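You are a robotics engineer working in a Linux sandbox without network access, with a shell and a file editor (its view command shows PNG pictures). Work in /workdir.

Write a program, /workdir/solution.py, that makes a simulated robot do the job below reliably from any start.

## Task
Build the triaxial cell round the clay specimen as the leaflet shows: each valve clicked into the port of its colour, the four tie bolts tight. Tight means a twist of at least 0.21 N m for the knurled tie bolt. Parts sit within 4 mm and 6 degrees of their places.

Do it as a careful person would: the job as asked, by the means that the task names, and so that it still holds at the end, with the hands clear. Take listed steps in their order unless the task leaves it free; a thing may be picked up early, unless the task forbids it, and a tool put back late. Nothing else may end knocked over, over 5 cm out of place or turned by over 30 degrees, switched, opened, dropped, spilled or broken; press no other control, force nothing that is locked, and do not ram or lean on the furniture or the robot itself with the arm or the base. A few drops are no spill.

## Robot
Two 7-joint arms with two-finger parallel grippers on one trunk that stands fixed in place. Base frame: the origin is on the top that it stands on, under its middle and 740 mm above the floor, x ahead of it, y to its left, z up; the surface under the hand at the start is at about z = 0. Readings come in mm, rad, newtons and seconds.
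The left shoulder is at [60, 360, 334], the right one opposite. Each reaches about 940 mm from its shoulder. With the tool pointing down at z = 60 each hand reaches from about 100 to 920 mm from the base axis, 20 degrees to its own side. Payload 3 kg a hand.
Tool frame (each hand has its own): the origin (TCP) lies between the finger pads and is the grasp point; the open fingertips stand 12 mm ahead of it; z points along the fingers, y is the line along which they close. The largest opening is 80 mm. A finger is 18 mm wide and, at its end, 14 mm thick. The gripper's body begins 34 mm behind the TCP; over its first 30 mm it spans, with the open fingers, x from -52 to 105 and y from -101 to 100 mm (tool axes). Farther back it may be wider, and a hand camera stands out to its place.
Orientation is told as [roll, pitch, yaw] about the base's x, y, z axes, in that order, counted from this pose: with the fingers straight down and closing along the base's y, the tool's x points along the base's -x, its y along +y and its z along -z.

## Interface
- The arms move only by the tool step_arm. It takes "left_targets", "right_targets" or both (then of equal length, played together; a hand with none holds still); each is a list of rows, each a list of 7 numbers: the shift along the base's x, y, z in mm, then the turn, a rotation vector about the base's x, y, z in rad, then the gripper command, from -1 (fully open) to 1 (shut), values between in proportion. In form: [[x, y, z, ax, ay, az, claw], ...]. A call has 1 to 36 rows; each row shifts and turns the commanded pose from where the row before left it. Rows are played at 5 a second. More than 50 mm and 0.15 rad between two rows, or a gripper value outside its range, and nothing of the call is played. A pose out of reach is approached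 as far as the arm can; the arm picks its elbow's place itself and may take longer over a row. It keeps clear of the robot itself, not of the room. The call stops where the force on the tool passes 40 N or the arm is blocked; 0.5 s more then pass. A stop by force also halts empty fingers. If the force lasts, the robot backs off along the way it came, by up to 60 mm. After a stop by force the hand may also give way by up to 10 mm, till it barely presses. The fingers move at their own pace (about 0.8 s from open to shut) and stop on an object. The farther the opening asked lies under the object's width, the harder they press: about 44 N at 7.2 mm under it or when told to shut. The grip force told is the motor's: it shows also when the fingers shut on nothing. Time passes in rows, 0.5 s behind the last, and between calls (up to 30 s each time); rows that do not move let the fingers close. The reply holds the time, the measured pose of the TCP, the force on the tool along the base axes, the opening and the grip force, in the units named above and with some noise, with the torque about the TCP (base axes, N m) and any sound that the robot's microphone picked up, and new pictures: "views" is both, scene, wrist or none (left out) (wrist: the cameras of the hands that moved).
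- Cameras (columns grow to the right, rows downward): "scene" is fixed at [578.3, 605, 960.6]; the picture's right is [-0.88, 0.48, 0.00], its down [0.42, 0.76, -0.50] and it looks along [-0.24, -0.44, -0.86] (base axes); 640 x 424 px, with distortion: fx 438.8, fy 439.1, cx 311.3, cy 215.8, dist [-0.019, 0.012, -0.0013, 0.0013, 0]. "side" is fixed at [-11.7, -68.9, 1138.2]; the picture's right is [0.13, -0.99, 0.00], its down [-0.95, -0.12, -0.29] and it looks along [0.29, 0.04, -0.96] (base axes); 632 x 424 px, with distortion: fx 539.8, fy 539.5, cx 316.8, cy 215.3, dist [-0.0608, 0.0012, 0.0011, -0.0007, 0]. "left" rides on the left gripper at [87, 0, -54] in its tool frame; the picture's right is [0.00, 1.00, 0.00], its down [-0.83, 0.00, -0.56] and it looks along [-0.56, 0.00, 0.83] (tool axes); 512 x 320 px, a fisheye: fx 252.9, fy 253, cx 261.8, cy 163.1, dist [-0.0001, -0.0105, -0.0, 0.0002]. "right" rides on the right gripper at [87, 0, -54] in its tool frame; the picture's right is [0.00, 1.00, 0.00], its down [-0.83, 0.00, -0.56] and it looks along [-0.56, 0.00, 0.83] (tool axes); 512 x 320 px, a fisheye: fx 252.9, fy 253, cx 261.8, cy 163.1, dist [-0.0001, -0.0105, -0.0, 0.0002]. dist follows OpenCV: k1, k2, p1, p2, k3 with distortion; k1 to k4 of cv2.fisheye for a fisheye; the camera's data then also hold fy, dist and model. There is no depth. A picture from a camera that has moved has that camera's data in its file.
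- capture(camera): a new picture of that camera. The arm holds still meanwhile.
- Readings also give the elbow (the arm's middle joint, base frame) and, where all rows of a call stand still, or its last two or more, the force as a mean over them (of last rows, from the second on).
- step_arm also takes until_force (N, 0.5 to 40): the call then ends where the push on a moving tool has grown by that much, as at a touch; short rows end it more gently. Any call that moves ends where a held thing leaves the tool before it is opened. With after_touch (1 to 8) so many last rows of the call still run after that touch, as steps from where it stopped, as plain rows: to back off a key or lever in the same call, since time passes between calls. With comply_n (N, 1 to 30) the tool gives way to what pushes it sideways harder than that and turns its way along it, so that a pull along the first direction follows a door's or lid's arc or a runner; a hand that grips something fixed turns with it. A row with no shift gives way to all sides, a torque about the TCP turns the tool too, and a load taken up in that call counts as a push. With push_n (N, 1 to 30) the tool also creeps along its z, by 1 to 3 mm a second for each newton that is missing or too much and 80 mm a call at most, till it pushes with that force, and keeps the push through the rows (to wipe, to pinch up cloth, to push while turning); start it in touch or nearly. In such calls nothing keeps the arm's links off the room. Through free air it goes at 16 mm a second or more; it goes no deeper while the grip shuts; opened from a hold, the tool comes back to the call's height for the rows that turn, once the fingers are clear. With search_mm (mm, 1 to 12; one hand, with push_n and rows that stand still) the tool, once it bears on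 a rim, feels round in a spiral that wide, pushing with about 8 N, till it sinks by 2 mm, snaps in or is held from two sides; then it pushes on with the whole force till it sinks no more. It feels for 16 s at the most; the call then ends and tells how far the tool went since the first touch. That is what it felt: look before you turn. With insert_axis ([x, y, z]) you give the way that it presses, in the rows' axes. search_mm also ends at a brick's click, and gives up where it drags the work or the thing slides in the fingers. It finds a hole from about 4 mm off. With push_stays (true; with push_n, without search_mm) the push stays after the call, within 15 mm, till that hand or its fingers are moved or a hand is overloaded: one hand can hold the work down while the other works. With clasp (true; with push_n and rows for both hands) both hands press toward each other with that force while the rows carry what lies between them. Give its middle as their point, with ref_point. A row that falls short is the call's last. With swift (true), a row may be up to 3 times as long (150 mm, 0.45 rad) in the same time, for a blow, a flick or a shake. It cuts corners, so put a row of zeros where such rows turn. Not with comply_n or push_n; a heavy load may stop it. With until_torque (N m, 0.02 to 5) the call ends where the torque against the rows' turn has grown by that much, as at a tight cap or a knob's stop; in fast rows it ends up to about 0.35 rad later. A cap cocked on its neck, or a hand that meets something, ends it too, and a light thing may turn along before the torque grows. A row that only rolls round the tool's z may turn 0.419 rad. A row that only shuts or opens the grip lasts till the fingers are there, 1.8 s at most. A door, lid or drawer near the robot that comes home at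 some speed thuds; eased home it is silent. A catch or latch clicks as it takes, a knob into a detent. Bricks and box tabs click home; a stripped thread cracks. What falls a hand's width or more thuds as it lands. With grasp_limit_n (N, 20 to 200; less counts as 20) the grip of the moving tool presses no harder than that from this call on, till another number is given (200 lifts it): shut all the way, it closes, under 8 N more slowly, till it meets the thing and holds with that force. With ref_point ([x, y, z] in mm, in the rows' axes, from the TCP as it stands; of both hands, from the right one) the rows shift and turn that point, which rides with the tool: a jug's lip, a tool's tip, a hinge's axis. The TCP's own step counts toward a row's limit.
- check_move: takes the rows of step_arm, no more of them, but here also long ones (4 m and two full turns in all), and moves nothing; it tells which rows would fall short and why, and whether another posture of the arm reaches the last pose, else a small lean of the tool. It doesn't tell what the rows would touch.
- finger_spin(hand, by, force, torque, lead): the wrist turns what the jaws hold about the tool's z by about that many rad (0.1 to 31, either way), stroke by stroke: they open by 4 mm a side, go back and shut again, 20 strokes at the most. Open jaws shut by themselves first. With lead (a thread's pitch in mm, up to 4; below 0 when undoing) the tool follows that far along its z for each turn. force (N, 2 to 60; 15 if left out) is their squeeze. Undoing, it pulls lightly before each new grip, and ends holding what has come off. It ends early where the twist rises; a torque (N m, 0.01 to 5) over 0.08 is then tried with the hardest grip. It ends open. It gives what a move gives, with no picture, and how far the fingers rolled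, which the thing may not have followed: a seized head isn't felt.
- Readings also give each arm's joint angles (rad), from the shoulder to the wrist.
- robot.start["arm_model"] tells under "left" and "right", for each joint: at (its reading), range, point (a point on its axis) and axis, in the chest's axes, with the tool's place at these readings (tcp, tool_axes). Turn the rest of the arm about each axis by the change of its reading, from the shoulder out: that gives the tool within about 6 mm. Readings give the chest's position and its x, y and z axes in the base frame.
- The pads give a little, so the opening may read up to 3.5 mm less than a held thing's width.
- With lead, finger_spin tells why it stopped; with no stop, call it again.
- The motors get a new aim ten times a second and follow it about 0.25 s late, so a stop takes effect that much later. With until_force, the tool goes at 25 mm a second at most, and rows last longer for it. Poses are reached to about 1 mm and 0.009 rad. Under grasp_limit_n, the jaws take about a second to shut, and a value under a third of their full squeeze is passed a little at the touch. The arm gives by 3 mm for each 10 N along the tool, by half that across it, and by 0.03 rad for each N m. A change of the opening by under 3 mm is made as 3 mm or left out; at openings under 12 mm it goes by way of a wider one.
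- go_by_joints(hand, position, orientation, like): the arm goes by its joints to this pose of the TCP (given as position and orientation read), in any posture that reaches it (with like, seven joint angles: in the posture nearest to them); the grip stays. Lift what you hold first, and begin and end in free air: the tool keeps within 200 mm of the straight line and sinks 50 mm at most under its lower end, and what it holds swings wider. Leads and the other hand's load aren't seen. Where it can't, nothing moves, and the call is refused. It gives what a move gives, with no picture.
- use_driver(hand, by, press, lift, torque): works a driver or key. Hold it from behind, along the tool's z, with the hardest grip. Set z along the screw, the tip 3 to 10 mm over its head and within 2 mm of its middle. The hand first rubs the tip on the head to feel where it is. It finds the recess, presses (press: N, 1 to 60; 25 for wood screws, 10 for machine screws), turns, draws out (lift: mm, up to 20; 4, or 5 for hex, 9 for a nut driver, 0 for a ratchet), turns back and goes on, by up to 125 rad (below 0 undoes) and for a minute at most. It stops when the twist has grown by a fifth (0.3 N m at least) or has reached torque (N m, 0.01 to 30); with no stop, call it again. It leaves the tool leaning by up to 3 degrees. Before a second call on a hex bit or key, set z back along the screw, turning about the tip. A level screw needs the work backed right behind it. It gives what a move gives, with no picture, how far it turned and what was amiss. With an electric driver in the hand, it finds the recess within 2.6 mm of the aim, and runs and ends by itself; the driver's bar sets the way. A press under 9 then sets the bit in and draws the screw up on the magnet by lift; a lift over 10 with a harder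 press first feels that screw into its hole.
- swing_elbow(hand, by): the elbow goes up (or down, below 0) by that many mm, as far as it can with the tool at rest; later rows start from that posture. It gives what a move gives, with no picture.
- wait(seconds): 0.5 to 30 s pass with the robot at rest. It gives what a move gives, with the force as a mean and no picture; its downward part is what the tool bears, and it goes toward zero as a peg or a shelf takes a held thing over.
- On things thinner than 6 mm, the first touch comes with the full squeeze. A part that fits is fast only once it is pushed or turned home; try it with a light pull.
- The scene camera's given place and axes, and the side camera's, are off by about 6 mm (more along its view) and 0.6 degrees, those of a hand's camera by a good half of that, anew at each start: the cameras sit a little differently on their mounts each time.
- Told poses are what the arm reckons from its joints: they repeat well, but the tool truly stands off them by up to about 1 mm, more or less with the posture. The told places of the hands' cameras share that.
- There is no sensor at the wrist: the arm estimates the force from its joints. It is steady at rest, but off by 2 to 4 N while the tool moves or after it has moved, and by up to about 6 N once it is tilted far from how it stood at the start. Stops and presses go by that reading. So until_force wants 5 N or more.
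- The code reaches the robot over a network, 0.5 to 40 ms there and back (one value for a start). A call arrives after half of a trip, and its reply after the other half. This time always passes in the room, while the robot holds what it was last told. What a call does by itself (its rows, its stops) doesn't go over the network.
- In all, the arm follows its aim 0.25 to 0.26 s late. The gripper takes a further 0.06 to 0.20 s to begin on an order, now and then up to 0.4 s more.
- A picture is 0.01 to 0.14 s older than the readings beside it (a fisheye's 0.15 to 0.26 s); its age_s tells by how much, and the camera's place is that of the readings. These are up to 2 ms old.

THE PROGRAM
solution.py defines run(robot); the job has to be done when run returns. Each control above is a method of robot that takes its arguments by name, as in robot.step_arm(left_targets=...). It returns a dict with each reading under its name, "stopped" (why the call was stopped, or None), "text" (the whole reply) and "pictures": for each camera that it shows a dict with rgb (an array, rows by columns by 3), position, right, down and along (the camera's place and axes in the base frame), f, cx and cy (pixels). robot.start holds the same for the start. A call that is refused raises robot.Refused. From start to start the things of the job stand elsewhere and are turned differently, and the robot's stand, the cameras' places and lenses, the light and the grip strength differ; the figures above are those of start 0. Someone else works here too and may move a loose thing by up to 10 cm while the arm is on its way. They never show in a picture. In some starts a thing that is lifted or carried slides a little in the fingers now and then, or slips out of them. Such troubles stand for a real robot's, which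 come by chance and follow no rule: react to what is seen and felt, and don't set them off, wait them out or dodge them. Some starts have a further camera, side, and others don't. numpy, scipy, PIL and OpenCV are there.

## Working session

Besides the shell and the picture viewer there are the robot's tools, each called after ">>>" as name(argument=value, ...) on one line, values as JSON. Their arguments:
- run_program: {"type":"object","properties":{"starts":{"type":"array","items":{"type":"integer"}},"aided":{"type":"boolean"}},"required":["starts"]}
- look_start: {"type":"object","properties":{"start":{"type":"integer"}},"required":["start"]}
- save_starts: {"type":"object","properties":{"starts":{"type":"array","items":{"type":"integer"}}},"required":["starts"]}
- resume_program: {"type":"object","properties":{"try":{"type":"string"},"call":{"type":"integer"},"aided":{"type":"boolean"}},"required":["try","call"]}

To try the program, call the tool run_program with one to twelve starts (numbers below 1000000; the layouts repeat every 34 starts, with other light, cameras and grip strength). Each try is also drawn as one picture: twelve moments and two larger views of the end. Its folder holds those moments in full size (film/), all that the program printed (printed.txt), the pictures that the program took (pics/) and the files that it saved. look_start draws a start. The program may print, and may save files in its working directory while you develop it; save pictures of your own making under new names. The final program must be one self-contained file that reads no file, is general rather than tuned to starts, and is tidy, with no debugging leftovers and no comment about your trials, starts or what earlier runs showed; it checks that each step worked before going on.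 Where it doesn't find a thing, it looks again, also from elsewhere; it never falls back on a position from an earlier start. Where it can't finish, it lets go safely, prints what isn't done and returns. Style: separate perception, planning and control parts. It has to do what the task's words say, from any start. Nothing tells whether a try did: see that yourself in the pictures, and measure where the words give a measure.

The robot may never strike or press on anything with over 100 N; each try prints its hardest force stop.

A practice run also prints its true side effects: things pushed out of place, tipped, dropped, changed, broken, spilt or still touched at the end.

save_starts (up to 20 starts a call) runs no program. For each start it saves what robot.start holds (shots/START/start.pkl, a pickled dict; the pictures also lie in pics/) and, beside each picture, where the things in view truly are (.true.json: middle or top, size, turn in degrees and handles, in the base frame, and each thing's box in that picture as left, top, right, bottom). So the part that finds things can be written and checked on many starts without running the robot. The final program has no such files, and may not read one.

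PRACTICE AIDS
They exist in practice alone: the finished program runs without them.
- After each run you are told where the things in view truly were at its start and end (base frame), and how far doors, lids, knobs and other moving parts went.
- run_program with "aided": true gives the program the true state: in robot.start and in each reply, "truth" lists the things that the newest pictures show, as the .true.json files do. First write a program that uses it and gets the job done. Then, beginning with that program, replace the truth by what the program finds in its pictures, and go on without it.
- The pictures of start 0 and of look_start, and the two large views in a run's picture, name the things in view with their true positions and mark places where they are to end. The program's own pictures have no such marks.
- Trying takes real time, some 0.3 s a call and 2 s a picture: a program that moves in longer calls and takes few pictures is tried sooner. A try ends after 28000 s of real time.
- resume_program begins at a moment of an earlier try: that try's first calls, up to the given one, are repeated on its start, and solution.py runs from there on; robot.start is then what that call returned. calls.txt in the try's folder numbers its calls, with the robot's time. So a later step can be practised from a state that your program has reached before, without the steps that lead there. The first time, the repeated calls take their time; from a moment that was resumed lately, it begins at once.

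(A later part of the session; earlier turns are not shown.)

```bash
cd /workdir && cat src/k_steps.py
```

```text
# ============================================================================
# The job: the leaflet's steps
# ============================================================================

# Where each stacked part's underside comes to rest, and the height that it must clear to get there.
SEATS = {"ring": (22.0, 44), "stone 1": (44.0, 44), "specimen": (50.4, 50.4), "stone 2": (126.4, 126.4),
         "cap": (132.8, 132.8), "chamber": (27.0, 154), "plate": (161.0, 167)}
PLATE_TOP = SEATS["plate"][0] + PLATE_FACE
BUSH_TOP = 207.0
VALVE_SEAT = 12.0
THREAD_START, NEARLY_HOME, THREAD_END = 19.3, 12.7, 11.5
LEAD = 1.25 / (2 * np.pi)
FIRST_TURN, LAST_PULL, AT_ONCE = 1.2, 0.7, 0.6
PISTON_SEAT = 148.5
ANVIL_SOCKET = 11.5
LAST_RODS = (BOLTS[-1], "piston")
PATIENCE = 6000.0


class Builder(Workshop):
    """The steps of the leaflet."""

    def __init__(self, robot):
        super().__init__(robot)
        self.snug = set()
        self.borrowed = {}
        self.attempt = 0

    # ---- setting a part on the cell ----

    def refit(self, view, name):
        """The pose of a part of the cell, brought up to date if there is a view."""
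        if view:
            self.locate(view, self.landmark)
            if self.landmark == "plate":
                base = measure([self.of(view, "base")], "base", self.things["base"], vec(1, 1, 0, 0, 0, 0.01), reach=3)
                if base.quality > 0.7 and base.seen > 60:
                    self.things["base"] = base.pose
        return self.things[name]

    def seat_on(self, name, height, point=(0, 0, 0)):
        """A seat is a function from a view, or None, to a point and the direction up from it."""
        return lambda view: (vec(self.refit(view, name)(point)[:2], height), EZ)

    def setting_plan(self, arm, name, held, seat, depth):
        """A plan for setting a held part on its seat, from well above what lies depth above that; or None."""
        beneath = [part for part in ["base"] + self.fitted if kind_of(part) not in ("valve", "bolt")]
        yaw = self.things["base"].yaw if name == "plate" else None
        options = setting_options(held, seat(None)[0], depth + 35, yaw, FIRST_TURN if name in BOLTS else 0.0)
        return self.best_plan([arm], options, beneath + [name], GRIPS[kind_of(name)].width)

    def fetch(self, name, seat, depth):
        """Gets a part into a hand that has room to set it on its seat; returns that arm.

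        A hold that has failed again and again is given up for a new one.  The anvil is seen to
        while there still is a rod to reach it with.
        """
        for arm in self.arms:
            if arm.load and (arm.load != name or arm.troubles_with_hold > 1):
                self.put_away(arm)
        if self.attempt < 4 and not any(arm.load for arm in self.arms):
            self.rake_out("anvil" if name in LAST_RODS else name)
        grip = GRIPS[kind_of(name)]
        holds = {arm: arm.held if arm.load == name and arm.grip.use == "fit" else
                 Pose.tool([0, grip.offset, grip.height]).inverse() for arm in self.arms}
        self.able = [arm for arm in self.arms if self.setting_plan(arm, name, holds[arm], seat, depth)] or self.arms
        return self.take(name)

    def bring(self, arm, seat, depth):
        """Carries the load to above its seat, and returns the tool pose that sets it there."""
        for _ in range(3):
            plan = self.setting_plan(arm, arm.load, arm.held, seat, depth)
            if plan is None:
                raise Trouble(f"the {arm.hand} hand has no room to fit the {arm.load}")
            self.enter(plan)
            tool = self.aim(arm, plan.option.way[-2], seat)
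            change = plan.option.way[-2].twist_to(tool)
            if norm(change[:3]) < 12 and norm(change[3:]) < 0.2:
                return tool
        raise Trouble(f"the {arm.load} does not come to its place")

    def aim(self, arm, tool, seat):
        """Corrects a tool pose for setting the load on its seat, by a picture of both."""
        view = self.rig.look(arm)
        self.check_load(arm, view)
        point, axis = seat(view)
        return aligned(tool, arm.held, point, axis, self.things["base"].yaw if arm.load == "plate" else None)

    def hover(self, arm, seat, depth):
        """Brings the load to just above what lies depth above its seat; returns the seated tool pose."""
        first = self.bring(arm, seat, depth)
        self.approach(arm, first, first.R @ arm.held.axis, depth + 8)
        tool = self.aim(arm, first, seat)
        if norm(tool.p - first.p) > 12:
            raise Trouble(f"the {arm.load} or its place has moved")
        return tool

    def dab(self, arm, tool, sink, pivot=0.0, proof=None):
        """Dabs round an opening with the load's end until that sinks in; returns how far off it went in.

        At the tool pose the end is thought to be level with the opening's rim.  Once in, it sinks
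        freely by sink.  With a pivot, the load is not shifted but swung about a point that far up it.
        A proof is a test of being in, for where the rim's height is in doubt.
        """
        end, axes = tool(arm.held.p), axes_at(tool, arm.held)
        spread = vec(0.7 + norm(arm.held.p) / 250, 1.2 if pivot else 0.7) * (1 + self.attempt / 3)
        rim, touches, up = -0.5, [], axes[2]
        for _ in range(25):
            offset = likeliest_spot([t[:2] for t in touches if t[2] > rim - sink / 2], spread) @ axes[:2]
            trial = swung(tool, end + pivot * up, end, offset) if pivot else tool.shifted(offset)
            above = trial.shifted((rim + (3 if touches else 6.5)) * up)
            if pivot:
                arm.glide(above, 40)
            arm.settle(above, 0.5, pivot)
            self.lower(arm, trial.shifted((rim - sink - 1) * up), along=pivot)
            touch = axes @ (arm.pose(arm.held.p) - end)
            sunk = touch[2] < rim - sink / 2
            if ((sunk or not touches) and proof()) if proof else sunk:
                return touch[:2] @ axes[:2]
            rim = max(rim, touch[2])
            touches.append(touch)
            arm.glide(arm.pose.shifted((rim + 3 - dot(arm.pose(arm.held.p) - end, up)) * up), 20)
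        raise Trouble(f"the {arm.load} does not find its way in")

    def thread(self, arm, seat, depth, sink):
        """Feeds the load's end into an opening that lies depth above its seat; returns the seated tool pose."""
        tool = self.hover(arm, seat, depth)
        return tool.shifted(self.dab(arm, tool.shifted(depth * tool.R @ arm.held.axis), sink))

    def gauge(self, arm, tool, doubt):
        """Learns by a touch how far a rod hangs out of the fingers; returns by how much more than was thought.

        At the tool pose its end is thought, to within doubt, to rest on a face.
        """
        arm.glide(tool.shifted(doubt * EZ), 30)
        more = self.lower(arm, tool, 7, beyond=doubt) + 0.5
        if more < 2 - doubt:
            raise Trouble(f"the {arm.load} meets nothing beside its hole")
        arm.held = arm.held.shifted(-more * arm.held.axis)
        arm.glide(arm.pose.shifted(4 * EZ), 20)
        return more

    def start_rod(self, arm, seat, depth, sink):
        """Starts a long rod into its hole and stands it straight; returns the seated tool pose.

        Where its end goes in tells how it hangs in the fingers.
        """
        if arm.troubles_with_hold or arm.load in self.borrowed:
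            self.sight_rod(arm)
        tool = self.hover(arm, seat, depth + 6)
        point, up, closing = tool(arm.held.p), tool.R @ arm.held.axis, tool.R[:, 1]
        inward = heading(bearing(self.things["base"].p - point))
        tool = tool.shifted(self.gauge(arm, tool.shifted(depth * up + 11 * inward), 14) * up)
        offset = 0.8 * self.dab(arm, tool.shifted(depth * up), sink)
        aside = closing * dot(offset, closing)
        arm.held = tool.inverse() * swung(tool * arm.held, tool.p, point, aside - offset)
        tool = aligned(tool, arm.held, point + aside, up)
        arm.settle(tool.shifted(dot(arm.pose.p - tool.p, up) * up))
        return tool

    def press(self, arm, tool, most, is_home):
        """Pushes the load down by short steps until it is home or the push has grown by most; tells which."""
        unloaded = arm.force[2]
        for _ in range(14):
            step = vec(0.6 * (tool.p - arm.pose.p)[:2], -1.8, 0, 0, 0)
            if is_home() or arm.force[2] - unloaded > most or arm.shift(step, 10):
                break
        return is_home()

    def release(self, arm, height):
        """Lets go of a part that is fitted at that height."""
        name, pose = arm.load, self.let_go(arm)
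        self.things[name] = Pose.flat(vec(pose.p[:2], height), pose.yaw)
        self.fitted.append(name)
        self.leave(arm)

    def inspect(self, name, arm, allowed):
        """Makes sure that a part sits on the cell's axis; if not, it counts as not fitted.

        The first look is taken by the arm that has just set it there, if there is one.
        """
        view = arm and self.rig.look(arm)
        for yaw in (0.0, 2.1, None):
            if view:
                if name != "plate":
                    self.refit(view, name)
                views = [self.of(view, name)]
                fit = measure_around(views, name, self.things[name])
                if fit.quality > look_of(name).least - 0.05 and is_marked(views, name, fit.pose):
                    break
            if yaw is None:
                self.fitted.remove(name)
                self.lost[name] = self.things[name]
                raise Trouble(f"the {name} is not on the cell")
            view = self.view_from(self.things[name].p, 260, yaw)
        self.things[name] = fit.pose
        marks = BOLT_HOLES if name == "plate" else np.zeros((1, 3))
        off = cdist(fit.pose(marks)[:, :2], self.things["base"](marks)[:, :2]).min(1).max()
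        if off > min(allowed + 0.5 * self.attempt, 3.5):
            self.fitted.remove(name)
            raise Trouble(f"the {name} sits {off:.1f} mm off")

    # ---- a rod as a tool ----

    def is_cornered(self, name):
        """Whether a short part lies where no finger gets at it."""
        if kind_of(name) not in ("valve", *STUBBY) or name not in self.things:
            return False
        pose, gone = self.things[name], LAST_RODS if name == "anvil" else ()
        return all(self.cost_of(name, pose, ways, self.arms, gone) > 20 for ways in (grasps, pinches, self.shoves))

    def raking_cost(self, name, rod, arm):
        """What it costs an arm to take a rod from the rack and to push a part with it."""
        if rod in self.fitted or rod not in self.things or self.things[rod].axis[2] < 0.8:
            return np.inf
        taking = self.cost_of(rod, self.things[rod], grasps, [arm])
        if taking > 20:
            return np.inf
        held = Pose.tool(GRIPS[kind_of(rod)].height * EZ).inverse()
        return taking + self.cost_of(name, self.things[name], self.pokes(rod, held), [arm], [rod])

    def rake_out(self, name):
        """If a part is cornered, pushes it out with the end of a rod that is borrowed from the rack."""
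        if not self.is_cornered(name):
            return
        costs = {choice: self.raking_cost(name, *choice) for choice in itertools.product((*BOLTS, "piston"), self.arms)}
        rod, arm = min(costs, key=costs.get)
        if costs[rod, arm] > 50:
            return
        holes = self.things["bolt rack"](RACK_HOLES + RACK_FLOOR * EZ)
        self.borrowed[rod] = holes[norm(holes - self.things[rod].p).argmin()]
        self.pick(rod, grasps, [arm])
        for _ in range(4):
            self.check_load(arm, self.rig.look(arm))
            self.shove(name, self.pokes(rod, arm.held), [arm])
            if not self.is_cornered(name):
                break
        self.put_away(arm)

    def put_away(self, arm):
        """Frees a hand: a borrowed rod goes back into its hole if it will, anything else onto the table."""
        name, hole = arm.load, self.borrowed.get(arm.load)
        if hole is None or arm.grip.use != "fit" or arm.troubles_with_hold > 2:
            return self.set_aside(arm)
        tool = self.start_rod(arm, lambda view: (hole, EZ), RACK_TOP - RACK_FLOOR, 8.0)
        if self.lower(arm, tool, 8, speed=20) > 12:
            raise Trouble(f"the {name} sticks in the rack")
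        self.let_go(arm)
        self.things[name] = Pose(self.borrowed.pop(name))
        self.leave(arm)

    # ---- the steps ----

    def fit_valve(self, name):
        if name in self.fitted:
            return
        seat, depth = self.seat_on("base", VALVE_SEAT, PORTS[VALVES.index(name)]), DECK + 0.6 - VALVE_SEAT
        arm = self.fetch(name, seat, depth)
        self.rig.sounds.clear()
        tool = self.thread(arm, seat, depth, 2.9)
        if not self.press(arm, tool, 29, lambda: any("snap" in sound for sound in self.rig.sounds)):
            raise Trouble(f"the {name} does not click")
        self.release(arm, VALVE_SEAT)

    def fit_valves(self):
        """Fits the valves, each time the one that is easiest to grasp."""
        failures = {name: 0 for name in VALVES if name not in self.fitted}
        while failures:
            costs = {name: self.cost_of(name, pose, arms=self.arms)
                     for name, pose in self.things.items() if name in failures}
            name = min(failures, key=lambda name: 100 * failures[name] + min(costs.get(name, 50), 50))
            try:
                self.persist(self.fit_valve, name, attempts=3)
                del failures[name]
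            except Trouble:
                failures[name] += 1
                self.persist(self.empty_hands, attempts=4)
                if failures[name] == 3:
                    raise

    def stack(self, name):
        arm = None
        if name not in self.fitted:
            height, clears = SEATS[name]
            let_go_at = SPIGOT_TOP + 0.7 if name == "ring" else height
            seat = self.seat_on("chamber" if name == "plate" else "base", let_go_at)
            arm = self.fetch(name, seat, clears - let_go_at)
            tool = self.hover(arm, seat, clears - let_go_at)
            # A part that only has to stand on a face may have slid in the fingers, and then touches it early.
            early = 8.0 if kind_of(name) in FACE_TO_FACE else 2.5
            for level in sorted({clears - let_go_at + 3.5, 12 if name == "chamber" else 3.5}, reverse=True):
                speed = 25 if name == "chamber" else 8
                short = self.lower(arm, tool.shifted(level * EZ), 8 if level > 4 else 6, speed=speed)
                if short > max(early - level, 3):
                    raise Trouble(f"something is in the way of the {name}")
                arm.settle(tool.shifted((level + max(short, 0)) * EZ), 0.5)
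            if self.lower(arm, tool, beyond=0 if name == "ring" else 1.5) > early:
                raise Trouble(f"the {name} does not go down to its seat")
            self.release(arm, height)
        self.inspect(name, arm, 3.0 if name == "ring" else 2.0)

    def bolt_seat(self, name):
        """The line from a bolt's threaded hole in the base through the plate's hole above it."""
        def seat(view):
            above = self.refit(view, "plate")(BOLT_HOLES + PLATE_FACE * EZ)
            thread = self.things["base"](BOLT_HOLES[BOLTS.index(name)] + THREAD_START * EZ)
            return thread, unit(above[norm(above - thread).argmin()] - thread)
        return seat

    def catch_thread(self, arm, tool):
        """Feels for the base's hole with a bolt that runs through the plate, and starts it in the thread.

        At the tool pose its end is thought to be level with the deck.  The grip is light, so that
        the bolt can give when the thread draws it in.
        """
        def is_fast():
            return arm.holds and arm.starts_thread(FIRST_TURN)

        arm.set_opening(0, 20)
        try:
            self.dab(arm, tool, DECK - THREAD_START - 0.3, PLATE_TOP - 5 - DECK, is_fast)
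        except Trouble:
            if not is_fast():
                raise

    def insert_bolt(self, name):
        """Feeds a bolt through the plate and starts it in its thread."""
        if name in self.fitted:
            return
        seat, depth = self.bolt_seat(name), PLATE_TOP - THREAD_START
        arm = self.fetch(name, seat, depth + 6)
        tool = self.start_rod(arm, seat, depth, 8.0)
        up = tool.R @ arm.held.axis
        for height in np.linspace(depth - 10, 10, 4)[1:]:
            if self.lower(arm, tool.shifted(height * up), 10, speed=25, along=depth - height) > 3:
                raise Trouble(f"the {name} sticks in the plate")
        self.catch_thread(arm, tool.shifted((DECK - THREAD_START) * up))
        arm.way_out = WayOut(arm.pose.p + HOVER * EZ, EZ)
        self.release(arm, THREAD_START - FIRST_TURN * LEAD)

    def head_of(self, name, view=None):
        """Where a bolt in the cell is to be gripped."""
        foot, up = self.bolt_seat(name)(view)
        return vec((foot + up * (PLATE_TOP - THREAD_START))[:2], self.things[name].p[2] + GRIPS["bolt"].height)

    def sink(self, name, by):
        """Notes that a bolt has gone down by that much."""
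        bolt = self.things[name]
        self.things[name] = bolt.shifted(-min(by, bolt.p[2] - THREAD_END) * EZ)

    def strokes(self, name, angles):
        """Grips a bolt's head again and again; yields the arm and the angle that it may turn by each time."""
        grip, head = GRIPS["bolt"], self.head_of(name)
        plan = self.best_plan(self.arms, winding_options(head, angles), [name])
        if plan is None:
            raise Trouble(f"no hand has room to turn the {name}")
        arm = self.enter(plan)
        aimed = plan.option.way[-2].shifted(self.head_of(name, self.rig.look(arm)) - head)

        def tool():
            return Pose(vec(aimed.p[:2], self.things[name].p[2] + grip.height), aimed.R)

        self.approach(arm, tool(), guarded=22)
        arm.way_out = WayOut(plan.option.way[-1].p, EZ)
        for _ in range(int(7 * np.pi / plan.option.note.angle) + 9):
            self.grasp(arm, name, Pose(tool().p - grip.height * EZ), grip)
            arm.load = None
            yield arm, plan.option.note.angle
            arm.set_opening(grip.release)
            arm.roll(-arm.rolled_since(aimed))
            arm.settle(tool())
        raise Trouble(f"the {name} turns and turns without getting tight")

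    def take_hand_off(self, arm):
        arm.set_opening(arm.grip.release)
        self.leave(arm)

    def run_down(self, name):
        """Screws a bolt nearly home."""
        for arm, stroke in self.strokes(name, (4.4, 3.2, 2.0, 1.2)):
            to_go = (self.things[name].p[2] - NEARLY_HOME) / LEAD
            stroke = np.clip(to_go, 0.3, stroke)
            arm.shift(vec(0, 0, -0.7, 0, 0, 0), 10)
            if arm.roll(stroke):
                raise Trouble(f"the {name} does not turn")
            self.sink(name, stroke * LEAD)
            if to_go - stroke < 0.3:
                return self.take_hand_off(arm)

    def draw_tight(self, name):
        """Turns a bolt until it resists two new grips at once, so that the fingers slip on it.

        That takes well over the twist asked for.  Returns the angle that it turned without resisting.
        """
        given, firm = 0.0, 0
        for arm, stroke in self.strokes(name, (2.0, 1.2) if name in self.snug else (3.8, 2.6, 2.0, 1.2)):
            turned, resisted = arm.wind(stroke - LAST_PULL, 0.12)
            if resisted:
                arm.roll(LAST_PULL, 0.12)
            self.sink(name, turned * LEAD)
            given, firm = given + turned, firm + 1 if resisted and turned < AT_ONCE else 0
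            if firm == 2:
                self.snug.add(name)
                self.take_hand_off(arm)
                return given

    def tighten(self):
        """Runs the bolts down and draws them tight crosswise, round by round, until none gives any more."""
        for name in BOLTS:
            self.persist(self.run_down, name, attempts=4)
        for _ in range(5):
            if max([self.persist(self.draw_tight, name, attempts=4) for name in BOLTS]) < 2 * AT_ONCE:
                return
        print("The bolts still gave a little in the last round.")

    def find_recess(self, arm, tool):
        """Lowers the piston into the cap's recess.  If it rests on the rim, twisting it draws the cap to the middle."""
        self.lower(arm, tool, 6, beyond=6, speed=5)
        for angle in (0.6, -1.2, 1.2, -0.6, None):
            if arm.pose.p[2] < tool.p[2] + 2.5:
                return
            if angle:
                arm.twist(angle, down=1.2)
        raise Trouble("the piston does not reach the cap's recess")

    def fit_piston(self, name):
        """Pushes the piston through the bush, in which it rubs, down into the cap's recess."""
        if name in self.fitted:
            return
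        seat, depth = self.seat_on("plate", PISTON_SEAT), BUSH_TOP - PISTON_SEAT
        arm = self.fetch(name, seat, depth + 6)
        tool = self.start_rod(arm, seat, depth, 5.0)
        for height in (38, 20, 9):
            if arm.shift(vec(arm.way_to(tool.shifted(height * EZ), depth - height - 20), 0, 0, 0), 15):
                raise Trouble("the piston sticks in the bush")
        self.find_recess(arm, tool)
        self.release(arm, (arm.pose * arm.held).p[2])

    def fit_anvil(self, name):
        arm = None
        if name not in self.fitted:
            height = self.things["piston"].p[2] + TURNED["piston"][0][2] - ANVIL_SOCKET
            seat = self.seat_on("plate", height)
            arm = self.fetch(name, seat, ANVIL_SOCKET)
            tool = self.thread(arm, seat, ANVIL_SOCKET, 5.5)
            self.press(arm, tool, 12, lambda: arm.pose.p[2] < tool.p[2] + 1.8)
            if arm.pose.p[2] > tool.p[2] + 3:
                raise Trouble("the anvil does not go down on the piston")
            self.release(arm, height)
        self.inspect(name, arm, 3.0)

    # ---- the whole ----

    def persist(self, step, *arguments, attempts=8):
        """Does a step; after a trouble it puts things right and tries again."""
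        for self.attempt in range(attempts):
            try:
                if self.attempt:
                    self.recover()
                return step(*arguments)
            except Trouble as trouble:
                print(f"Trouble: {trouble}.")
                for arm in self.arms:
                    arm.troubles_with_hold += 1
                if self.attempt == attempts - 1 or self.rig.reply["clock"] > PATIENCE:
                    raise

    def empty_hands(self):
        """Gets the hands out of the work, and puts away what they hold."""
        self.lost.clear()
        self.recover()
        for arm in self.arms:
            if arm.load:
                self.put_away(arm)

    def stand_back(self):
        self.empty_hands()
        for arm in self.arms:
            self.park(arm)

    def steps(self):
        """The leaflet's steps in their order, each with its title."""
        def tried(step, *arguments):
            return lambda: self.persist(step, *arguments)

        return [("finding the parts", tried(self.get_bearings)), ("valves", self.fit_valves),
                *[(name, tried(self.stack, name)) for name in SEATS],
                *[(name, tried(self.insert_bolt, name)) for name in BOLTS], ("tightening", self.tighten),
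                ("piston", tried(self.fit_piston, "piston")), ("anvil", tried(self.fit_anvil, "anvil"))]


def run(robot):
    job = Builder(robot)
    steps = job.steps()
    try:
        while steps:
            steps[0][1]()
            steps.pop(0)
        print("The cell is built.")
    except Exception as error:
        print(f"Stopped: {error}. Not done:", ", ".join(title for title, _ in steps))
    try:
        job.persist(job.stand_back, attempts=4)
    except Exception as error:
        print(f"The arms could not be taken back to their places of rest: {error}.")
```

```bash
cd /workdir && cat src/d3_find.py src/d4_stock.py
```

```text
# ============================================================================
# Perception: searching and measuring
# ============================================================================

def clue_values(views, clue, p, R):
    """How well a clue holds, from 0 to 1, for a part at positions p and rotations R."""
    name, points = clue[:2]
    places = points @ np.swapaxes(R, -1, -2) + p[:, None]
    middles = places.mean(1)
    worth = np.array([v.sees(middles) / norm(middles - v.camera.p) ** 7 for v in views])
    worth = worth / (worth.max(0) + 1e-40) if len(views) > 1 else np.ones((1, len(p)))
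    total, weight = np.zeros(places.shape[:2]), np.full(places.shape[:2], 1e-3)
    for view, share in zip(views, worth):
        use = np.flatnonzero(share > 0.12)
        pixels = view.pixels(places[use])
        if name == "edge":
            dx, dy = np.moveaxis(unit(view.pixels(places[use] + clue[2] @ np.swapaxes(R[use], -1, -2)) - pixels), -1, 0)
            value = dot(view.sample(view.layer("grain"), pixels), np.stack([dy * dy - dx * dx, -2 * dx * dy], -1))
        else:
            value = view.sample(view.layer(name.split()[-1]), pixels)
            value = 1 - value if name.startswith("not") else value
        seen = view.sees(places[use], pixels) * share[use, None]
        total[use] += value * seen
        weight[use] += seen
    counted = weight > 0.01
    return (total / weight).sum(1) / np.maximum(counted.sum(1), 0.6 * len(points))


def best_of(scores, count):
    """The indices of the best scores, with no leaning among those that are much alike."""
    return np.argsort(np.random.default_rng(0).uniform(0, 0.01, len(scores)) - scores)[:count]


def search(views, rest, centre, reach, count=3):
    """The likeliest poses of a part that rests so within reach (x, y) of centre, with their scores."""
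    step = np.clip(1.7 * min(v.mm_per_pixel(centre) for v in views), 1.5, 3.0)
    p = grid(*(np.arange(c - r, c + r, step) for c, r in zip(centre, np.broadcast_to(reach, 2))), 0)
    R = np.broadcast_to(rest.pose.R, (len(p), 3, 3))
    if rest.swing:
        paint, points = rest.clues[0][:2]
        anchor = rest.pose(points[0] if paint != "edge" else points[len(points) // 4])
        paint = "edgy" if paint == "edge" else paint
        spots = p[clue_values(views, (paint, anchor[None] * EZ), p, np.broadcast_to(np.eye(3), R.shape)) > 0.4]
        spots = spots[::len(spots) // 12000 + 1]
        size = max(norm(rest.pose(clue[1]) - anchor).max() for clue in rest.clues)
        yaws = turn(np.outer(np.arange(-rest.swing, rest.swing, np.clip(1.5 * step / size, 0.04, 0.15)), EZ))
        p = (spots[:, None] + yaws @ (rest.pose.p - anchor * vec(1, 1, 0))).reshape(-1, 3)
        R = np.tile(yaws @ rest.pose.R, (len(spots), 1, 1))
    else:
        p = p + rest.pose.p
    score = np.zeros(len(p))
    for clue, keep in zip(rest.clues, [20000, 8000] + [4000] * len(rest.clues)):
        for first in range(0, len(p), 20000):
            part = slice(first, first + 20000)
            score[part] += clue_values(views, clue, p[part], R[part]) / len(rest.clues)
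        best = best_of(score, keep)
        p, R, score = p[best], R[best], score[best]
    found, best = [], np.argsort(-score)
    p, R, score = p[best], R[best], score[best]
    while len(p) and len(found) < count:
        found.append((score[0], Pose(p[0], R[0])))
        apart = norm(p - p[0]) > 12
        p, R, score = p[apart], R[apart], score[apart]
    return found


Matches = namedtuple("Matches", "view points normals pixels strength")
Measure = namedtuple("Measure", "pose quality seen")


def match_edges(view, name, pose, reach):
    """The picture's edges that lie within reach pixels of the part's visible edges."""
    eye = pose.inverse()(view.camera.p)
    points, tangents = look_of(name).edges(eye, 3 * view.mm_per_pixel(pose.p))
    places = pose(points)
    pixels = view.pixels(places)
    along = view.pixels(pose(points + tangents)) - pixels
    normals = unit(along)[:, ::-1] * [1, -1]
    shown = view.sees(places, pixels + 2 * normals) & view.sees(places, pixels - 2 * normals)
    for solid in opaque(name):
        shown &= solid.first_hit(eye, points - eye, -0.5) > 1
    points, pixels, normals, along = points[shown], pixels[shown], normals[shown], unit(along[shown])
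    offsets = np.arange(-reach - 1, reach + 1.1, 0.5)
    lines = pixels[:, None] + offsets[:, None] * normals[:, None]
    profile = sum(view.sample(view.layer("contrast"), lines + k * along[:, None]) for k in (-1, 0, 1)) / 3
    slope = norm(profile[:, 2:] - profile[:, :-2])
    before, at, after = slope[:, :-2], slope[:, 1:-1], slope[:, 2:]
    peaks = ((at >= before) & (at > after)) * np.sqrt(at) * np.exp(-(offsets[2:-2] / reach) ** 2)
    row, best = np.arange(len(points)), peaks.argmax(1)
    before, at, after = before[row, best], at[row, best], after[row, best]
    shift = offsets[2:-2][best] + np.clip(0.25 * (after - before) / (2 * at - before - after + 1e-9), -0.25, 0.25)
    strength = ramp(at, 0.008, 0.04) * (peaks[row, best] > 0)
    return Matches(view, points, normals, pixels + shift[:, None] * normals, strength)


def misfit(matches, pose, camera=None):
    return dot(matches.view.pixels(pose(matches.points), camera) - matches.pixels, matches.normals)


def solve(residuals, strength, start, spread, scale):
    """Robust least squares for unknowns that are thought to lie within spread of nought."""
    x, free = start.copy(), np.flatnonzero(spread)
    for _ in range(4):
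        r = residuals(x)
        J = np.stack([(residuals(x + 1e-4 * np.eye(len(x))[k]) - r) / 1e-4 for k in free], -1)
        weight = strength / (1 + (r / scale) ** 2) ** 2
        prior = 1 / spread[free] ** 2
        x[free] -= np.linalg.solve(J.T @ (J * weight[:, None]) + np.diag(prior), J.T @ (weight * r) + prior * x[free])
    return x


ON_TABLE, ASKEW, IN_RACK = vec(20, 20, 0, 0, 0, 0.3), vec(20, 20, 8, 0.08, 0.08, 0.3), vec(1, 1, 0, 0.03, 0.03, 0)


def measure(views, name, guess, spread=ON_TABLE, frame=None, reach=4.0):
    """Fits a part's edges to the pictures.

    spread tells how far it may have shifted along and turned about the axes of frame.
    The quality is the share of its visible edges that the pictures bear out.
    """
    frame = frame or Pose(guess.p)
    held = frame.inverse() * guess

    def posed(x):
        return frame * Pose(x[:3], turn(x[3:])) * held

    x = np.zeros(6)
    for window in [w for w in (9.0, 6.0, 4.0, 3.0, 2.0, 1.5) if w <= reach]:
        found = [match_edges(v, name, posed(x), window) for v in views]
        strength = np.concatenate([m.strength for m in found])
        if len(strength) < 8:
            return Measure(guess, 0.0, len(strength))
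        x = solve(lambda x: np.concatenate([misfit(m, posed(x)) for m in found]), strength, x, spread, window / 2)
    off = np.concatenate([misfit(m, posed(x)) for m in found])
    return Measure(posed(x), np.mean(strength * ramp(np.abs(off), 1.4, 0.7)), len(off))


def measure_around(views, name, guess):
    """Measures a part that rests on the table, from several starts round the guess if need be."""
    best = measure(views, name, guess, reach=6)
    for shift in np.vstack([circle(4, 0, 6), circle(8, 0, 8)]):
        if best.quality > 0.65:
            break
        fit = measure(views, name, guess.shifted(shift), reach=6)
        if fit.quality > best.quality + 0.08:
            best = fit
    return best


def mishaps(name, held):
    """How a part may have slid or swung in the fingers: poses to start from, and the spread round them."""
    if kind_of(name) in ("stone", *STUBBY):
        return [held.shifted(-by * held.axis) for by in (2, 4, 6, 9, 12)], vec(0.4, 0.3, 2, 0.003, 0.01, 0.003)
    moves = itertools.product((0, -4, 4), (0, 4, 8, 12, -4), (0, -0.15, 0.15))
    return [Pose([x, 0, z], turn(EY * swing)) * held for x, z, swing in moves], vec(3, 0.3, 4, 0.003, 0.1, 0.003)


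def measure_hanging(view, name, held):
    """A long rod's pose in the hand that took the picture, which shows a swing toward it only if that is wide."""
    tool, spread = view.tool, vec(0.15, 0.3, 0.15, 0.003, 0, 0.003)
    best = measure([view], name, tool * held, spread, tool)
    if best.quality < 0.5:
        moves = itertools.product((0, 5), (0, 0.04, -0.04), np.linspace(-0.32, 0.32, 9))
        swings = [measure([view], name, tool * Pose(slide * EZ, turn(vec(aside, swing, 0))) * held,
                          spread + vec(0, 0, 2, 0, 0.03, 0), tool, 6) for slide, aside, swing in moves]
        best = max([best] + [fit for fit in swings if fit.quality > 0.62], key=lambda fit: fit.quality)
    return best._replace(pose=tool.inverse() * best.pose)


def measure_swing(view, name, tool, held):
    """A long rod's pose in a tool that is seen from the side, along the line in which its jaws close."""
    fits = [measure([view], name, tool * Pose(R=turn(EY * swing)) * held, vec(1.5, 0, 0, 0, 0.03, 0), tool, 6)
            for swing in np.linspace(-0.3, 0.3, 21)]
    best = max(fits, key=lambda fit: fit.quality)
    return best._replace(pose=tool.inverse() * best.pose)


def measure_held(view, name, held):
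    """A part's pose in the hand that took the picture."""
    if kind_of(name) in RODS and held.axis[2] < -0.9:
        return measure_hanging(view, name, held)
    tool, (starts, spread) = view.tool, mishaps(name, held)
    spread[5] += 0.1 * (name == "plate")
    fits = [measure([view], name, tool * held, np.minimum(spread, [1, 1, 0.15, 1, 1, 1]), tool)]
    if fits[0].quality < 0.85 or norm(fits[0].pose.p - tool(held.p)) > 2.5:
        fits += [measure([view], name, tool * start, spread, tool, 6) for start in starts]

    def merit(fit):
        slide = tool.twist_to(fit.pose * held.inverse()) * vec(0.003, 0.003, 0.002, 0.05, 0.05, 0.05)
        benefit = 0.3 * max(fit.quality - 0.55, 0) if fit is fits[0] else 0.0
        return fit.quality * min(fit.seen / max(fits[0].seen, 1), 1) - norm(slide) + benefit

    best = max(fits, key=merit)
    seen = tool.inverse() * best.pose
    # From so near, a slight shift toward the camera is more likely an error in the camera's own place.
    if kind_of(name) in (*FACE_TO_FACE, "anvil") and abs(seen.p[0] - held.p[0]) < 2.2:
        seen = seen.shifted((held.p[0] - seen.p[0]) * EX)
    return best._replace(pose=seen)


def calibrate(views, base):
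    """Corrects a hand camera's mount by pictures of the base from several sides."""
    eye = views[0].eye
    spread = vec(4, 4, 4, 0.006, 0.006, 0.006, 20, 20, 0.3)
    x = vec(Pose().twist_to(eye.correction), 0, 0, 0)

    def posed(x):
        return Pose().nudged(x[:6]), base.nudged(vec(x[6:8], 0, 0, 0, x[8]))

    def residuals(x):
        correction, pose = posed(x)
        return np.concatenate([misfit(m, pose, m.view.told * correction) for m in found])

    own = []
    for view in views:
        rough = search([view], LOOKS["base"].rests[0], base(PORTS[0]), 15, count=1)
        own.append(measure([view], "base", rough[0][1] if rough else base, vec(9, 9, 5, 0.01, 0.01, 0.05)))
    found = [match_edges(v, "base", m.pose, 1.5) for v, m in zip(views, own) if m.quality > 0.5]
    if len(found) < 3:
        return None
    strength = np.concatenate([m.strength for m in found])
    for scale in (30, 5, 1.5, 0.7):
        x = solve(residuals, strength, x, spread, scale)
    (eye.correction, pose), eye.calibrated = posed(x), True
    return Measure(pose, np.mean(strength * ramp(np.abs(residuals(x)), 1.4, 0.7)), len(strength))


# ============================================================================
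# Perception: what is where on the table
# ============================================================================

# Larger things come first, so that what they cover is not taken for a smaller one.
STOCK = ["leaflet", "base", "plate", "tray", "bolt rack", "valve stand", "ring", "stone 1", "stone 2", "specimen",
         *BOLTS, *VALVES, "chamber", "anvil", "cap"]
FLAT_THINGS = ["base", "plate", "tray", "valve stand", "bolt rack"]
TABLE_MIDDLE, TABLE_REACH = vec(330, 0, 0), (390, 700)


def nearest_rest(name, pose):
    """The way of resting that is most like that pose."""
    return min(look_of(name).rests[::-1], key=lambda rest: abs(rest.pose.axis[2] - pose.axis[2]))


def resting_as(name, pose):
    """The way of resting that is most like that pose, at its height."""
    rest = nearest_rest(name, pose)
    return rest._replace(pose=Pose(vec(rest.pose.p[:2], pose.p[2]), rest.pose.R))


def hiding_places(name, things, centre, reach):
    """Trials for a part that may have fallen over, and may lie on top of a flat thing or lean on it."""
    look = look_of(name)
    trials = [(rest, centre, reach) for rest in (*look.rests, *look.leanings)]
    loose = [rest for rest in look.rests if rest.pose.axis[2] < 0.8 or rest.pose.p[2] == 0]
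    for flat in FLAT_THINGS:
        if flat in things and flat != name and norm((things[flat].p - centre)[:2]) < np.max(reach) + 120:
            top = SHAPES[flat][0].at(things[flat])
            extent = np.abs(top.pose.R) @ top.half
            trials += [(rest._replace(pose=rest.pose.shifted((top.pose.p + extent) * EZ)), top.pose.p, extent[:2])
                       for rest in loose]
    return trials


def is_marked(views, name, pose):
    """Whether the pictures show a part's hallmark, if it has one, at that pose."""
    hallmark = look_of(name).hallmark
    return not hallmark or clue_values(views, hallmark, pose.p[None], pose.R[None])[0] > 0.6


def may_lie(views, name, pose, things):
    """Whether a part that seems to lie on its side shows its hallmark there, and runs through no other thing."""
    if kind_of(name) not in TURNED or abs(pose.axis[2]) > 0.8:
        return True
    core = pose(np.linspace(0, TURNED[kind_of(name)][-1][2], 20)[:, None] * EZ)
    others = [solid.at(place) for other, place in things.items() if other not in (name, "leaflet")
              for solid in opaque(other)]
    return is_marked(views, name, pose) and all(solid.distance(core).min() > -3 for solid in others)


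def find(views, name, things, trials, ruled_out=()):
    """Searches the pictures for a part by trials (rest, centre, reach); returns its pose or None."""
    look = look_of(name)
    taken = [*ruled_out, *(pose.p for other, pose in things.items() if other != name and look_of(other) is look)]
    best, most = None, look.least
    for rest, middle, extent in trials:
        leans = any(rest is leaning for leaning in look.leanings)
        for score, pose in search(views, rest, middle, extent, count=4):
            if score + 1 > 2 * most and all(norm(pose.p - p) > 15 for p in taken):
                fit = measure(views, name, pose, ASKEW if leans else ON_TABLE, reach=6 if leans else 4)
                merit = (score + fit.quality * min(fit.seen / 40, 1)) / 2 - rest.handicap
                if merit > most and may_lie(views, name, fit.pose, things):
                    best, most = fit.pose, merit
    return best and measure_around(views, name, best).pose


def confirmed(views, name, guesses):
    """The pose near one of the guesses that close pictures from several sides bear out best, or None."""
    best, most = None, look_of(name).least - 0.05
    for guess, (spread, handicap) in itertools.product(guesses, ((ON_TABLE, 0.0), (ASKEW, 0.05))):
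        fit = measure(views, name, guess, spread, reach=6)
        if fit.quality - handicap > most and is_marked(views, name, fit.pose):
            best, most = fit.pose, fit.quality - handicap
    return right_way_up(views, name, best) if best and name in STUBBY and abs(best.axis[2]) > 0.8 else best


def rod_in_rack(views, name, things):
    """A bolt's or the piston's pose if the pictures show it standing in a free hole of the rack, else None."""
    holes = things["bolt rack"](RACK_HOLES)
    others = [pose.p for other, pose in things.items() if other != name and kind_of(other) in RODS]
    fits = [measure(views, name, look_of(name).rests[0].pose.shifted(hole), IN_RACK, reach=9)
            for hole in holes if all(norm(hole - p) > 20 for p in others)]
    best = max(fits, key=lambda fit: fit.quality * min(fit.seen / 30, 1), default=None)
    return best.pose if best and best.quality > 0.58 and best.seen > 15 else None


def right_way_up(views, name, pose):
    """Tells by the hole in one face of a short part whether it stands upright or on its head; returns that pose."""
    (radius, on_top), size = STUBBY[name], TURNED[name][0][2]
    top = pose(size / 2 * EZ) + size / 2 * EZ
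    shows = clue_values(views, edge_clue([(radius, 0)], spacing=3), top[None], np.eye(3)[None])[0] > 0.4
    return Pose(top - size * EZ) if shows == on_top else Pose(top, turn(EY * np.pi))


def as_fallen(name, pose, last):
    """A lying part whose ends look alike: its top has fallen away from where it stood, or points the way it did."""
    if name not in REVERSIBLE or abs(pose.axis[2]) > 0.8:
        return pose
    topward = last.axis if abs(last.axis[2]) < 0.8 else (middle_of(name, pose) - last.p) * [1, 1, 0]
    return pose if dot(pose.axis, topward) > 0 else end_for_end(name, pose)


def settled(name, pose):
    """The rest on the table that a part comes to when it is let go at that pose."""
    rest = nearest_rest(name, pose).pose
    middle = SHAPES[kind_of(name)][0].pose.p
    yaw = bearing(pose.axis) if abs(rest.axis[2]) < 0.8 else pose.yaw - rest.yaw
    turned = Pose.flat([0, 0, 0], yaw) * rest
    return turned.shifted((pose(middle) - turned(middle)) * [1, 1, 0])


def take_stock(views):
    """The poses of all things that the pictures of the table show."""
    things = {}
    for name in STOCK:
        pose = find(views, name, things, [(look_of(name).rests[0], TABLE_MIDDLE, TABLE_REACH)])
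        if pose:
            things[name] = pose
            views = [view.behind(solids_of({name: pose})) for view in views]
    bolts = [things[name].p for name in BOLTS if name in things]
    if "bolt rack" in things and bolts:
        holes = things["bolt rack"](RACK_HOLES)
        things["piston"] = LOOKS["piston"].rests[0].pose.shifted(holes[cdist(holes, bolts).min(1).argmax()])
    return things
```

```bash
cd /workdir && cat src/h_ctrl.py src/c_parts.py
```

```text
# ============================================================================
# Control
# ============================================================================

class Trouble(Exception):
    """A step did not go as planned; it can be tried again."""


class Arm:
    """One arm with its gripper and camera."""

    OPEN = 80.0

    def __init__(self, rig, hand):
        self.rig, self.robot, self.hand = rig, rig.robot, hand
        self.chain = Chain(rig.robot.start, hand)
        self.eye = Eye()
        if hand in rig.robot.start["pictures"]:
            self.eye.note(self.pose, rig.robot.start["pictures"][hand])
        self.asked_opening = self.OPEN
        self.load = self.held = self.grip = None
        self.troubles_with_hold = 0
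        self.way_out = None
        self.shunned = []

    def reading(self, name):
        return np.array(self.rig.reply[f"{self.hand}_{name}"], float)

    @property
    def q(self):
        return self.reading("joint angles")

    @property
    def pose(self):
        turned = Rotation.from_euler("xyz", self.reading("orientation")).as_matrix()
        return Pose(self.reading("position"), turned @ TOOL_DOWN)

    @property
    def opening(self):
        return float(self.reading("width"))

    @property
    def force(self):
        return self.reading("wrist_force")

    @property
    def holds(self):
        return self.load is not None and self.asked_opening == 0 and self.opening > 0.45 * self.grip.width

    def carried(self, opening=None, load=True):
        """Spheres round all that rides with the tool."""
        parts = [self.chain.hand, finger_spheres(self.opening if opening is None else opening)]
        if load and self.load:
            parts.append(load_spheres(self.load, self.held))
        return np.vstack(parts)

    def spheres(self, q=None, load=True):
        """Spheres round the whole arm, as it stands or in posture q."""
        carried = self.carried(load=load)
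        centres = self.chain.spheres(self.q if q is None else q, carried)
        return np.c_[centres, vec(self.chain.links[:, 3], carried[:, 3])]

    def call(self, control, **arguments):
        try:
            self.rig.reply = getattr(self.robot, control)(**arguments)
        except self.robot.Refused as refusal:
            raise Trouble(f"{control} was refused: {refusal}") from None
        self.rig.sounds += [line for line in self.rig.reply["text"].splitlines() if line.startswith("heard")]
        return self.rig.reply

    def play(self, twists, **options):
        """Plays rows; returns why they were stopped, or None."""
        rows = [[*map(float, twist), 1 - 2 * self.asked_opening / self.OPEN] for twist in twists]
        for first in range(0, len(rows), 36):
            reply = self.call("step_arm", **{f"{self.hand}_targets": rows[first:first + 36]}, **options)
            if reply["stopped"]:
                return reply["stopped"]
        return None

    def shift(self, twist, speed, **options):
        count = int(np.ceil(max(norm(twist[:3]) / (speed / 5), norm(twist[3:]) / 0.1, 1)))
        return self.play([twist / count] * count, **options)

    def glide(self, pose, speed=100.0, within=5.0):
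        """A straight move that is meant to meet nothing.  After a push, the first try falls short."""
        for _ in range(2):
            stopped = self.shift(self.pose.twist_to(pose), speed)
            if stopped:
                raise Trouble(f"the {self.hand} hand was stopped: {stopped}")
            if norm(self.pose.p - pose.p) < 5:
                return
        if norm(self.pose.p - pose.p) > within:
            raise Trouble(f"the {self.hand} hand does not get there")

    def way_to(self, pose, along=0.0):
        """The shift that a point that far up the load, or else the TCP, has to make to get to a tool pose."""
        point = self.held(along * EZ) if self.load else np.zeros(3)
        return pose(point) - self.pose(point)

    def settle(self, pose, within=0.7, along=0.0):
        """Trims the tool's pose, which a single move reaches to about 1 mm."""
        for _ in range(3):
            way = self.way_to(pose, along)
            if norm(self.pose.twist_to(pose)[3:]) > 0.011:
                self.glide(pose, 40)
            elif norm(way) > within:
                self.glide(self.pose.shifted(way), 40)

    def feel(self, by, force=6.0, speed=10.0):
        """Moves until the tool is pushed back with that force; tells whether it was."""
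        return self.shift(vec(by, 0, 0, 0), speed, until_force=force) is not None

    def set_opening(self, opening, force=None):
        self.asked_opening = float(np.clip(opening, 0, self.OPEN))
        self.play([np.zeros(6)], **({} if force is None else {"grasp_limit_n": force}))

    def twist(self, angle, down=0.0):
        """Turns the load clockwise about its own axis, and takes it down along that meanwhile."""
        up, count = self.pose.R @ self.held.axis, int(np.ceil(abs(angle) / 0.14))
        self.play([vec(-down * up, -angle * up) / count] * count)

    def starts_thread(self, angle):
        """Presses a screw down and gives it a first turn; tells by a light pull whether it is fast now."""
        start, up = self.pose, self.pose.R @ self.held.axis
        self.shift(vec(-2 * up, 0, 0, 0), 10)
        self.twist(angle)
        self.shift(vec(5 * up, 0, 0, 0), 10)
        return self.pose.p[2] < start.p[2] + 1.3

    def roll(self, angle, step=0.4, **options):
        """Turns about the tool's own axis, clockwise as seen from the wrist."""
        count = int(np.ceil(abs(angle) / step))
        return self.play([vec(0, 0, 0, self.pose.axis * angle / count)] * count, **options)

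    def rolled_since(self, pose):
        """How far the upright tool has turned clockwise from that pose."""
        return (pose.yaw - self.pose.yaw + 0.3) % (2 * np.pi) - 0.3

    def wind(self, angle, step):
        """Turns what the jaws hold, unless it resists; returns how far it went and whether it did resist."""
        start = self.pose
        stopped = self.roll(angle, step, until_torque=0.3)
        if stopped and "torque" not in stopped:
            raise Trouble(f"the {self.hand} hand was stopped in a turn: {stopped}")
        return self.rolled_since(start), stopped is not None

    def rest(self, seconds=0.5):
        self.call("wait", seconds=seconds)

    def go_to_posture(self, q, halvings=5):
        """A straight joint move.  One that is refused is made in halves, a short one by rows."""
        pose = self.chain.pose(q)
        try:
            reply = self.call("go_by_joints", hand=self.hand, position=pose.p.tolist(),
                              orientation=Rotation.from_matrix(pose.R @ TOOL_DOWN).as_euler("xyz").tolist(),
                              like=self.chain.to_ask_for(q).tolist())
        except Trouble:
            if np.abs(q - self.q).max() < 0.12:
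                return self.glide(pose)
            if not halvings:
                raise
            self.go_to_posture((self.q + q) / 2, halvings - 1)
            return self.go_to_posture(q, halvings - 1)
        if reply["stopped"]:
            raise Trouble(f"the {self.hand} arm was stopped on its way: {reply['stopped']}")

    def distance_from(self, q):
        """How far any part of the arm is from where it would be in posture q."""
        here, there = self.chain.spheres(np.array([self.q, q]), self.chain.hand)
        return norm(here - there).max()


class Rig:
    """Both arms, and what is known of the things around them."""

    def __init__(self, robot):
        self.robot, self.reply = robot, robot.start
        self.arms = {hand: Arm(self, hand) for hand in ("left", "right")}
        self.things = {}
        self.sounds = []
        self.rng = np.random.default_rng(0)

    def other(self, arm):
        return self.arms["right" if arm.hand == "left" else "left"]

    def room(self, arm, without=(), other_q=None):
        other = self.other(arm)
        spheres = other.spheres(other_q, other.load not in without)
        return Room(arm.chain, other.chain, spheres, solids_of(self.things, without), arm.shunned)

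    def look(self, arm):
        """A picture from an arm's camera, taken at rest."""
        arm.rest()
        picture = self.robot.capture(camera=arm.hand)["pictures"][arm.hand]
        arm.eye.note(arm.pose, picture)
        links = arm.spheres()[np.flatnonzero(arm.chain.link_of < 4)]
        view = View(picture, arm.eye, arm.opening, np.vstack([links, self.other(arm).spheres(load=False)]))
        return view.behind(MAST + [s for a in self.arms.values() for s in robot_solids(a.chain)])

    def travel(self, arm, goal, roughly=3.0):
        """Takes an arm to a posture through free air."""
        for tries in range(1, 5):
            if arm.distance_from(goal) < roughly * tries:
                return
            path = Router(self.room(arm), arm.q, goal, arm.carried(), arm.load is not None, self.rng).route()
            if path is None:
                raise Trouble(f"no way for the {arm.hand} arm")
            for leg in [leg for a, b in zip([arm.q] + path, path) for leg in legs(arm.chain, a, b)]:
                arm.go_to_posture(leg)
                if arm.distance_from(leg) > 30:
                    break
            else:
                return
        raise Trouble(f"the {arm.hand} arm does not take the planned posture")


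# ============================================================================
# The parts.  Each has its origin in the middle of its underside and z upward.
# ============================================================================

COLOURS = ("red", "blue", "green", "yellow")
VALVES = [f"valve {colour}" for colour in COLOURS]
BOLTS = [f"bolt {number}" for number in (1, 2, 3, 4)]
DECK = 22.0
SPIGOT_TOP = 33.0
PEDESTAL_TOP = 44.0
PORTS = np.array([[x, -92.0, DECK] for x in (-57, -19, 19, 57)])
BOLT_HOLES = np.array([[x, y, 0.0] for x, y in ((-44, -44), (44, 44), (44, -44), (-44, 44))])
PLATE_FACE = 18.0
RACK_HOLES = np.array([[x, 0.0, 0.0] for x in (-100, -50, 0, 50, 100)])
RACK_FLOOR, RACK_TOP = 6.0, 50.0
LEAFLET_FACE = Pose(R=turn(-EY * 0.96))

# Round parts as (radius, bottom, top) sections.
TURNED = {
    "valve": [(4, 0, 12), (8, 12, 32), (10, 32, 47)],
    "ring": [(46.5, 0, 5)],
    "stone": [(19, 0, 6.4)],
    "specimen": [(19, 0, 76)],
    "cap": [(19, 0, 21)],
    "chamber": [(46, 0, 140)],
    "bolt": [(4, 0, 167), (14, 167, 191)],
    "piston": [(6, 0, 115)],
    "anvil": [(13, 0, 22)],
}
FACE_TO_FACE = ("stone", "specimen", "cap")
RODS = ("bolt", "piston")
REVERSIBLE = ("specimen", "chamber", "piston")
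# The short ones, with the radius of the hole in one of their faces, and whether that is the upper face.
STUBBY = {"cap": (8.85, True), "anvil": (7.0, False)}
SHAPES = {kind: [Solid.cylinder(*s) for s in sections] for kind, sections in TURNED.items()}
SHAPES.update({
    "base": [Solid.block((-75, 75), (-112, 64), (0, DECK)), Solid.cylinder(39, 0, SPIGOT_TOP),
             Solid.cylinder(19, 0, PEDESTAL_TOP)],
    "plate": [Solid.block((-57, 57), (-57, 57), (0, PLATE_FACE)), Solid.cylinder(16, 0, 46)],
    "tray": [Solid.block((-125, 125), (-50, 50), (0, 8))],
    "valve stand": [Solid.block((-90, 90), (-22, 22), (0, 22))],
    "bolt rack": [Solid.block((-125, 125), (-30, 30), (0, RACK_TOP))],
    "unseen": [Solid.block((150, 900), (-800, 800), (0, 270))],
    "leaflet": [Solid.block((0, 310), (-212, 212), (-250, 0)).at(LEAFLET_FACE)],
})


def kind_of(name):
    """'valve red' is a valve and 'stone 2' a stone."""
    return name if name in SHAPES else name.split()[0]


def middle_of(name, pose):
    return pose(TURNED[kind_of(name)][-1][2] / 2 * EZ)


def end_for_end(name, pose):
    return pose * Pose(TURNED[kind_of(name)][-1][2] * EZ, turn(EY * np.pi))


def opaque(name):
    """The solids of a part that hide what is behind them."""
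    return [] if name in ("ring", "chamber") else SHAPES[kind_of(name)]


def solids_of(things, without=()):
    return [s.at(pose) for name, pose in things.items() if name not in without for s in SHAPES[kind_of(name)]]
```

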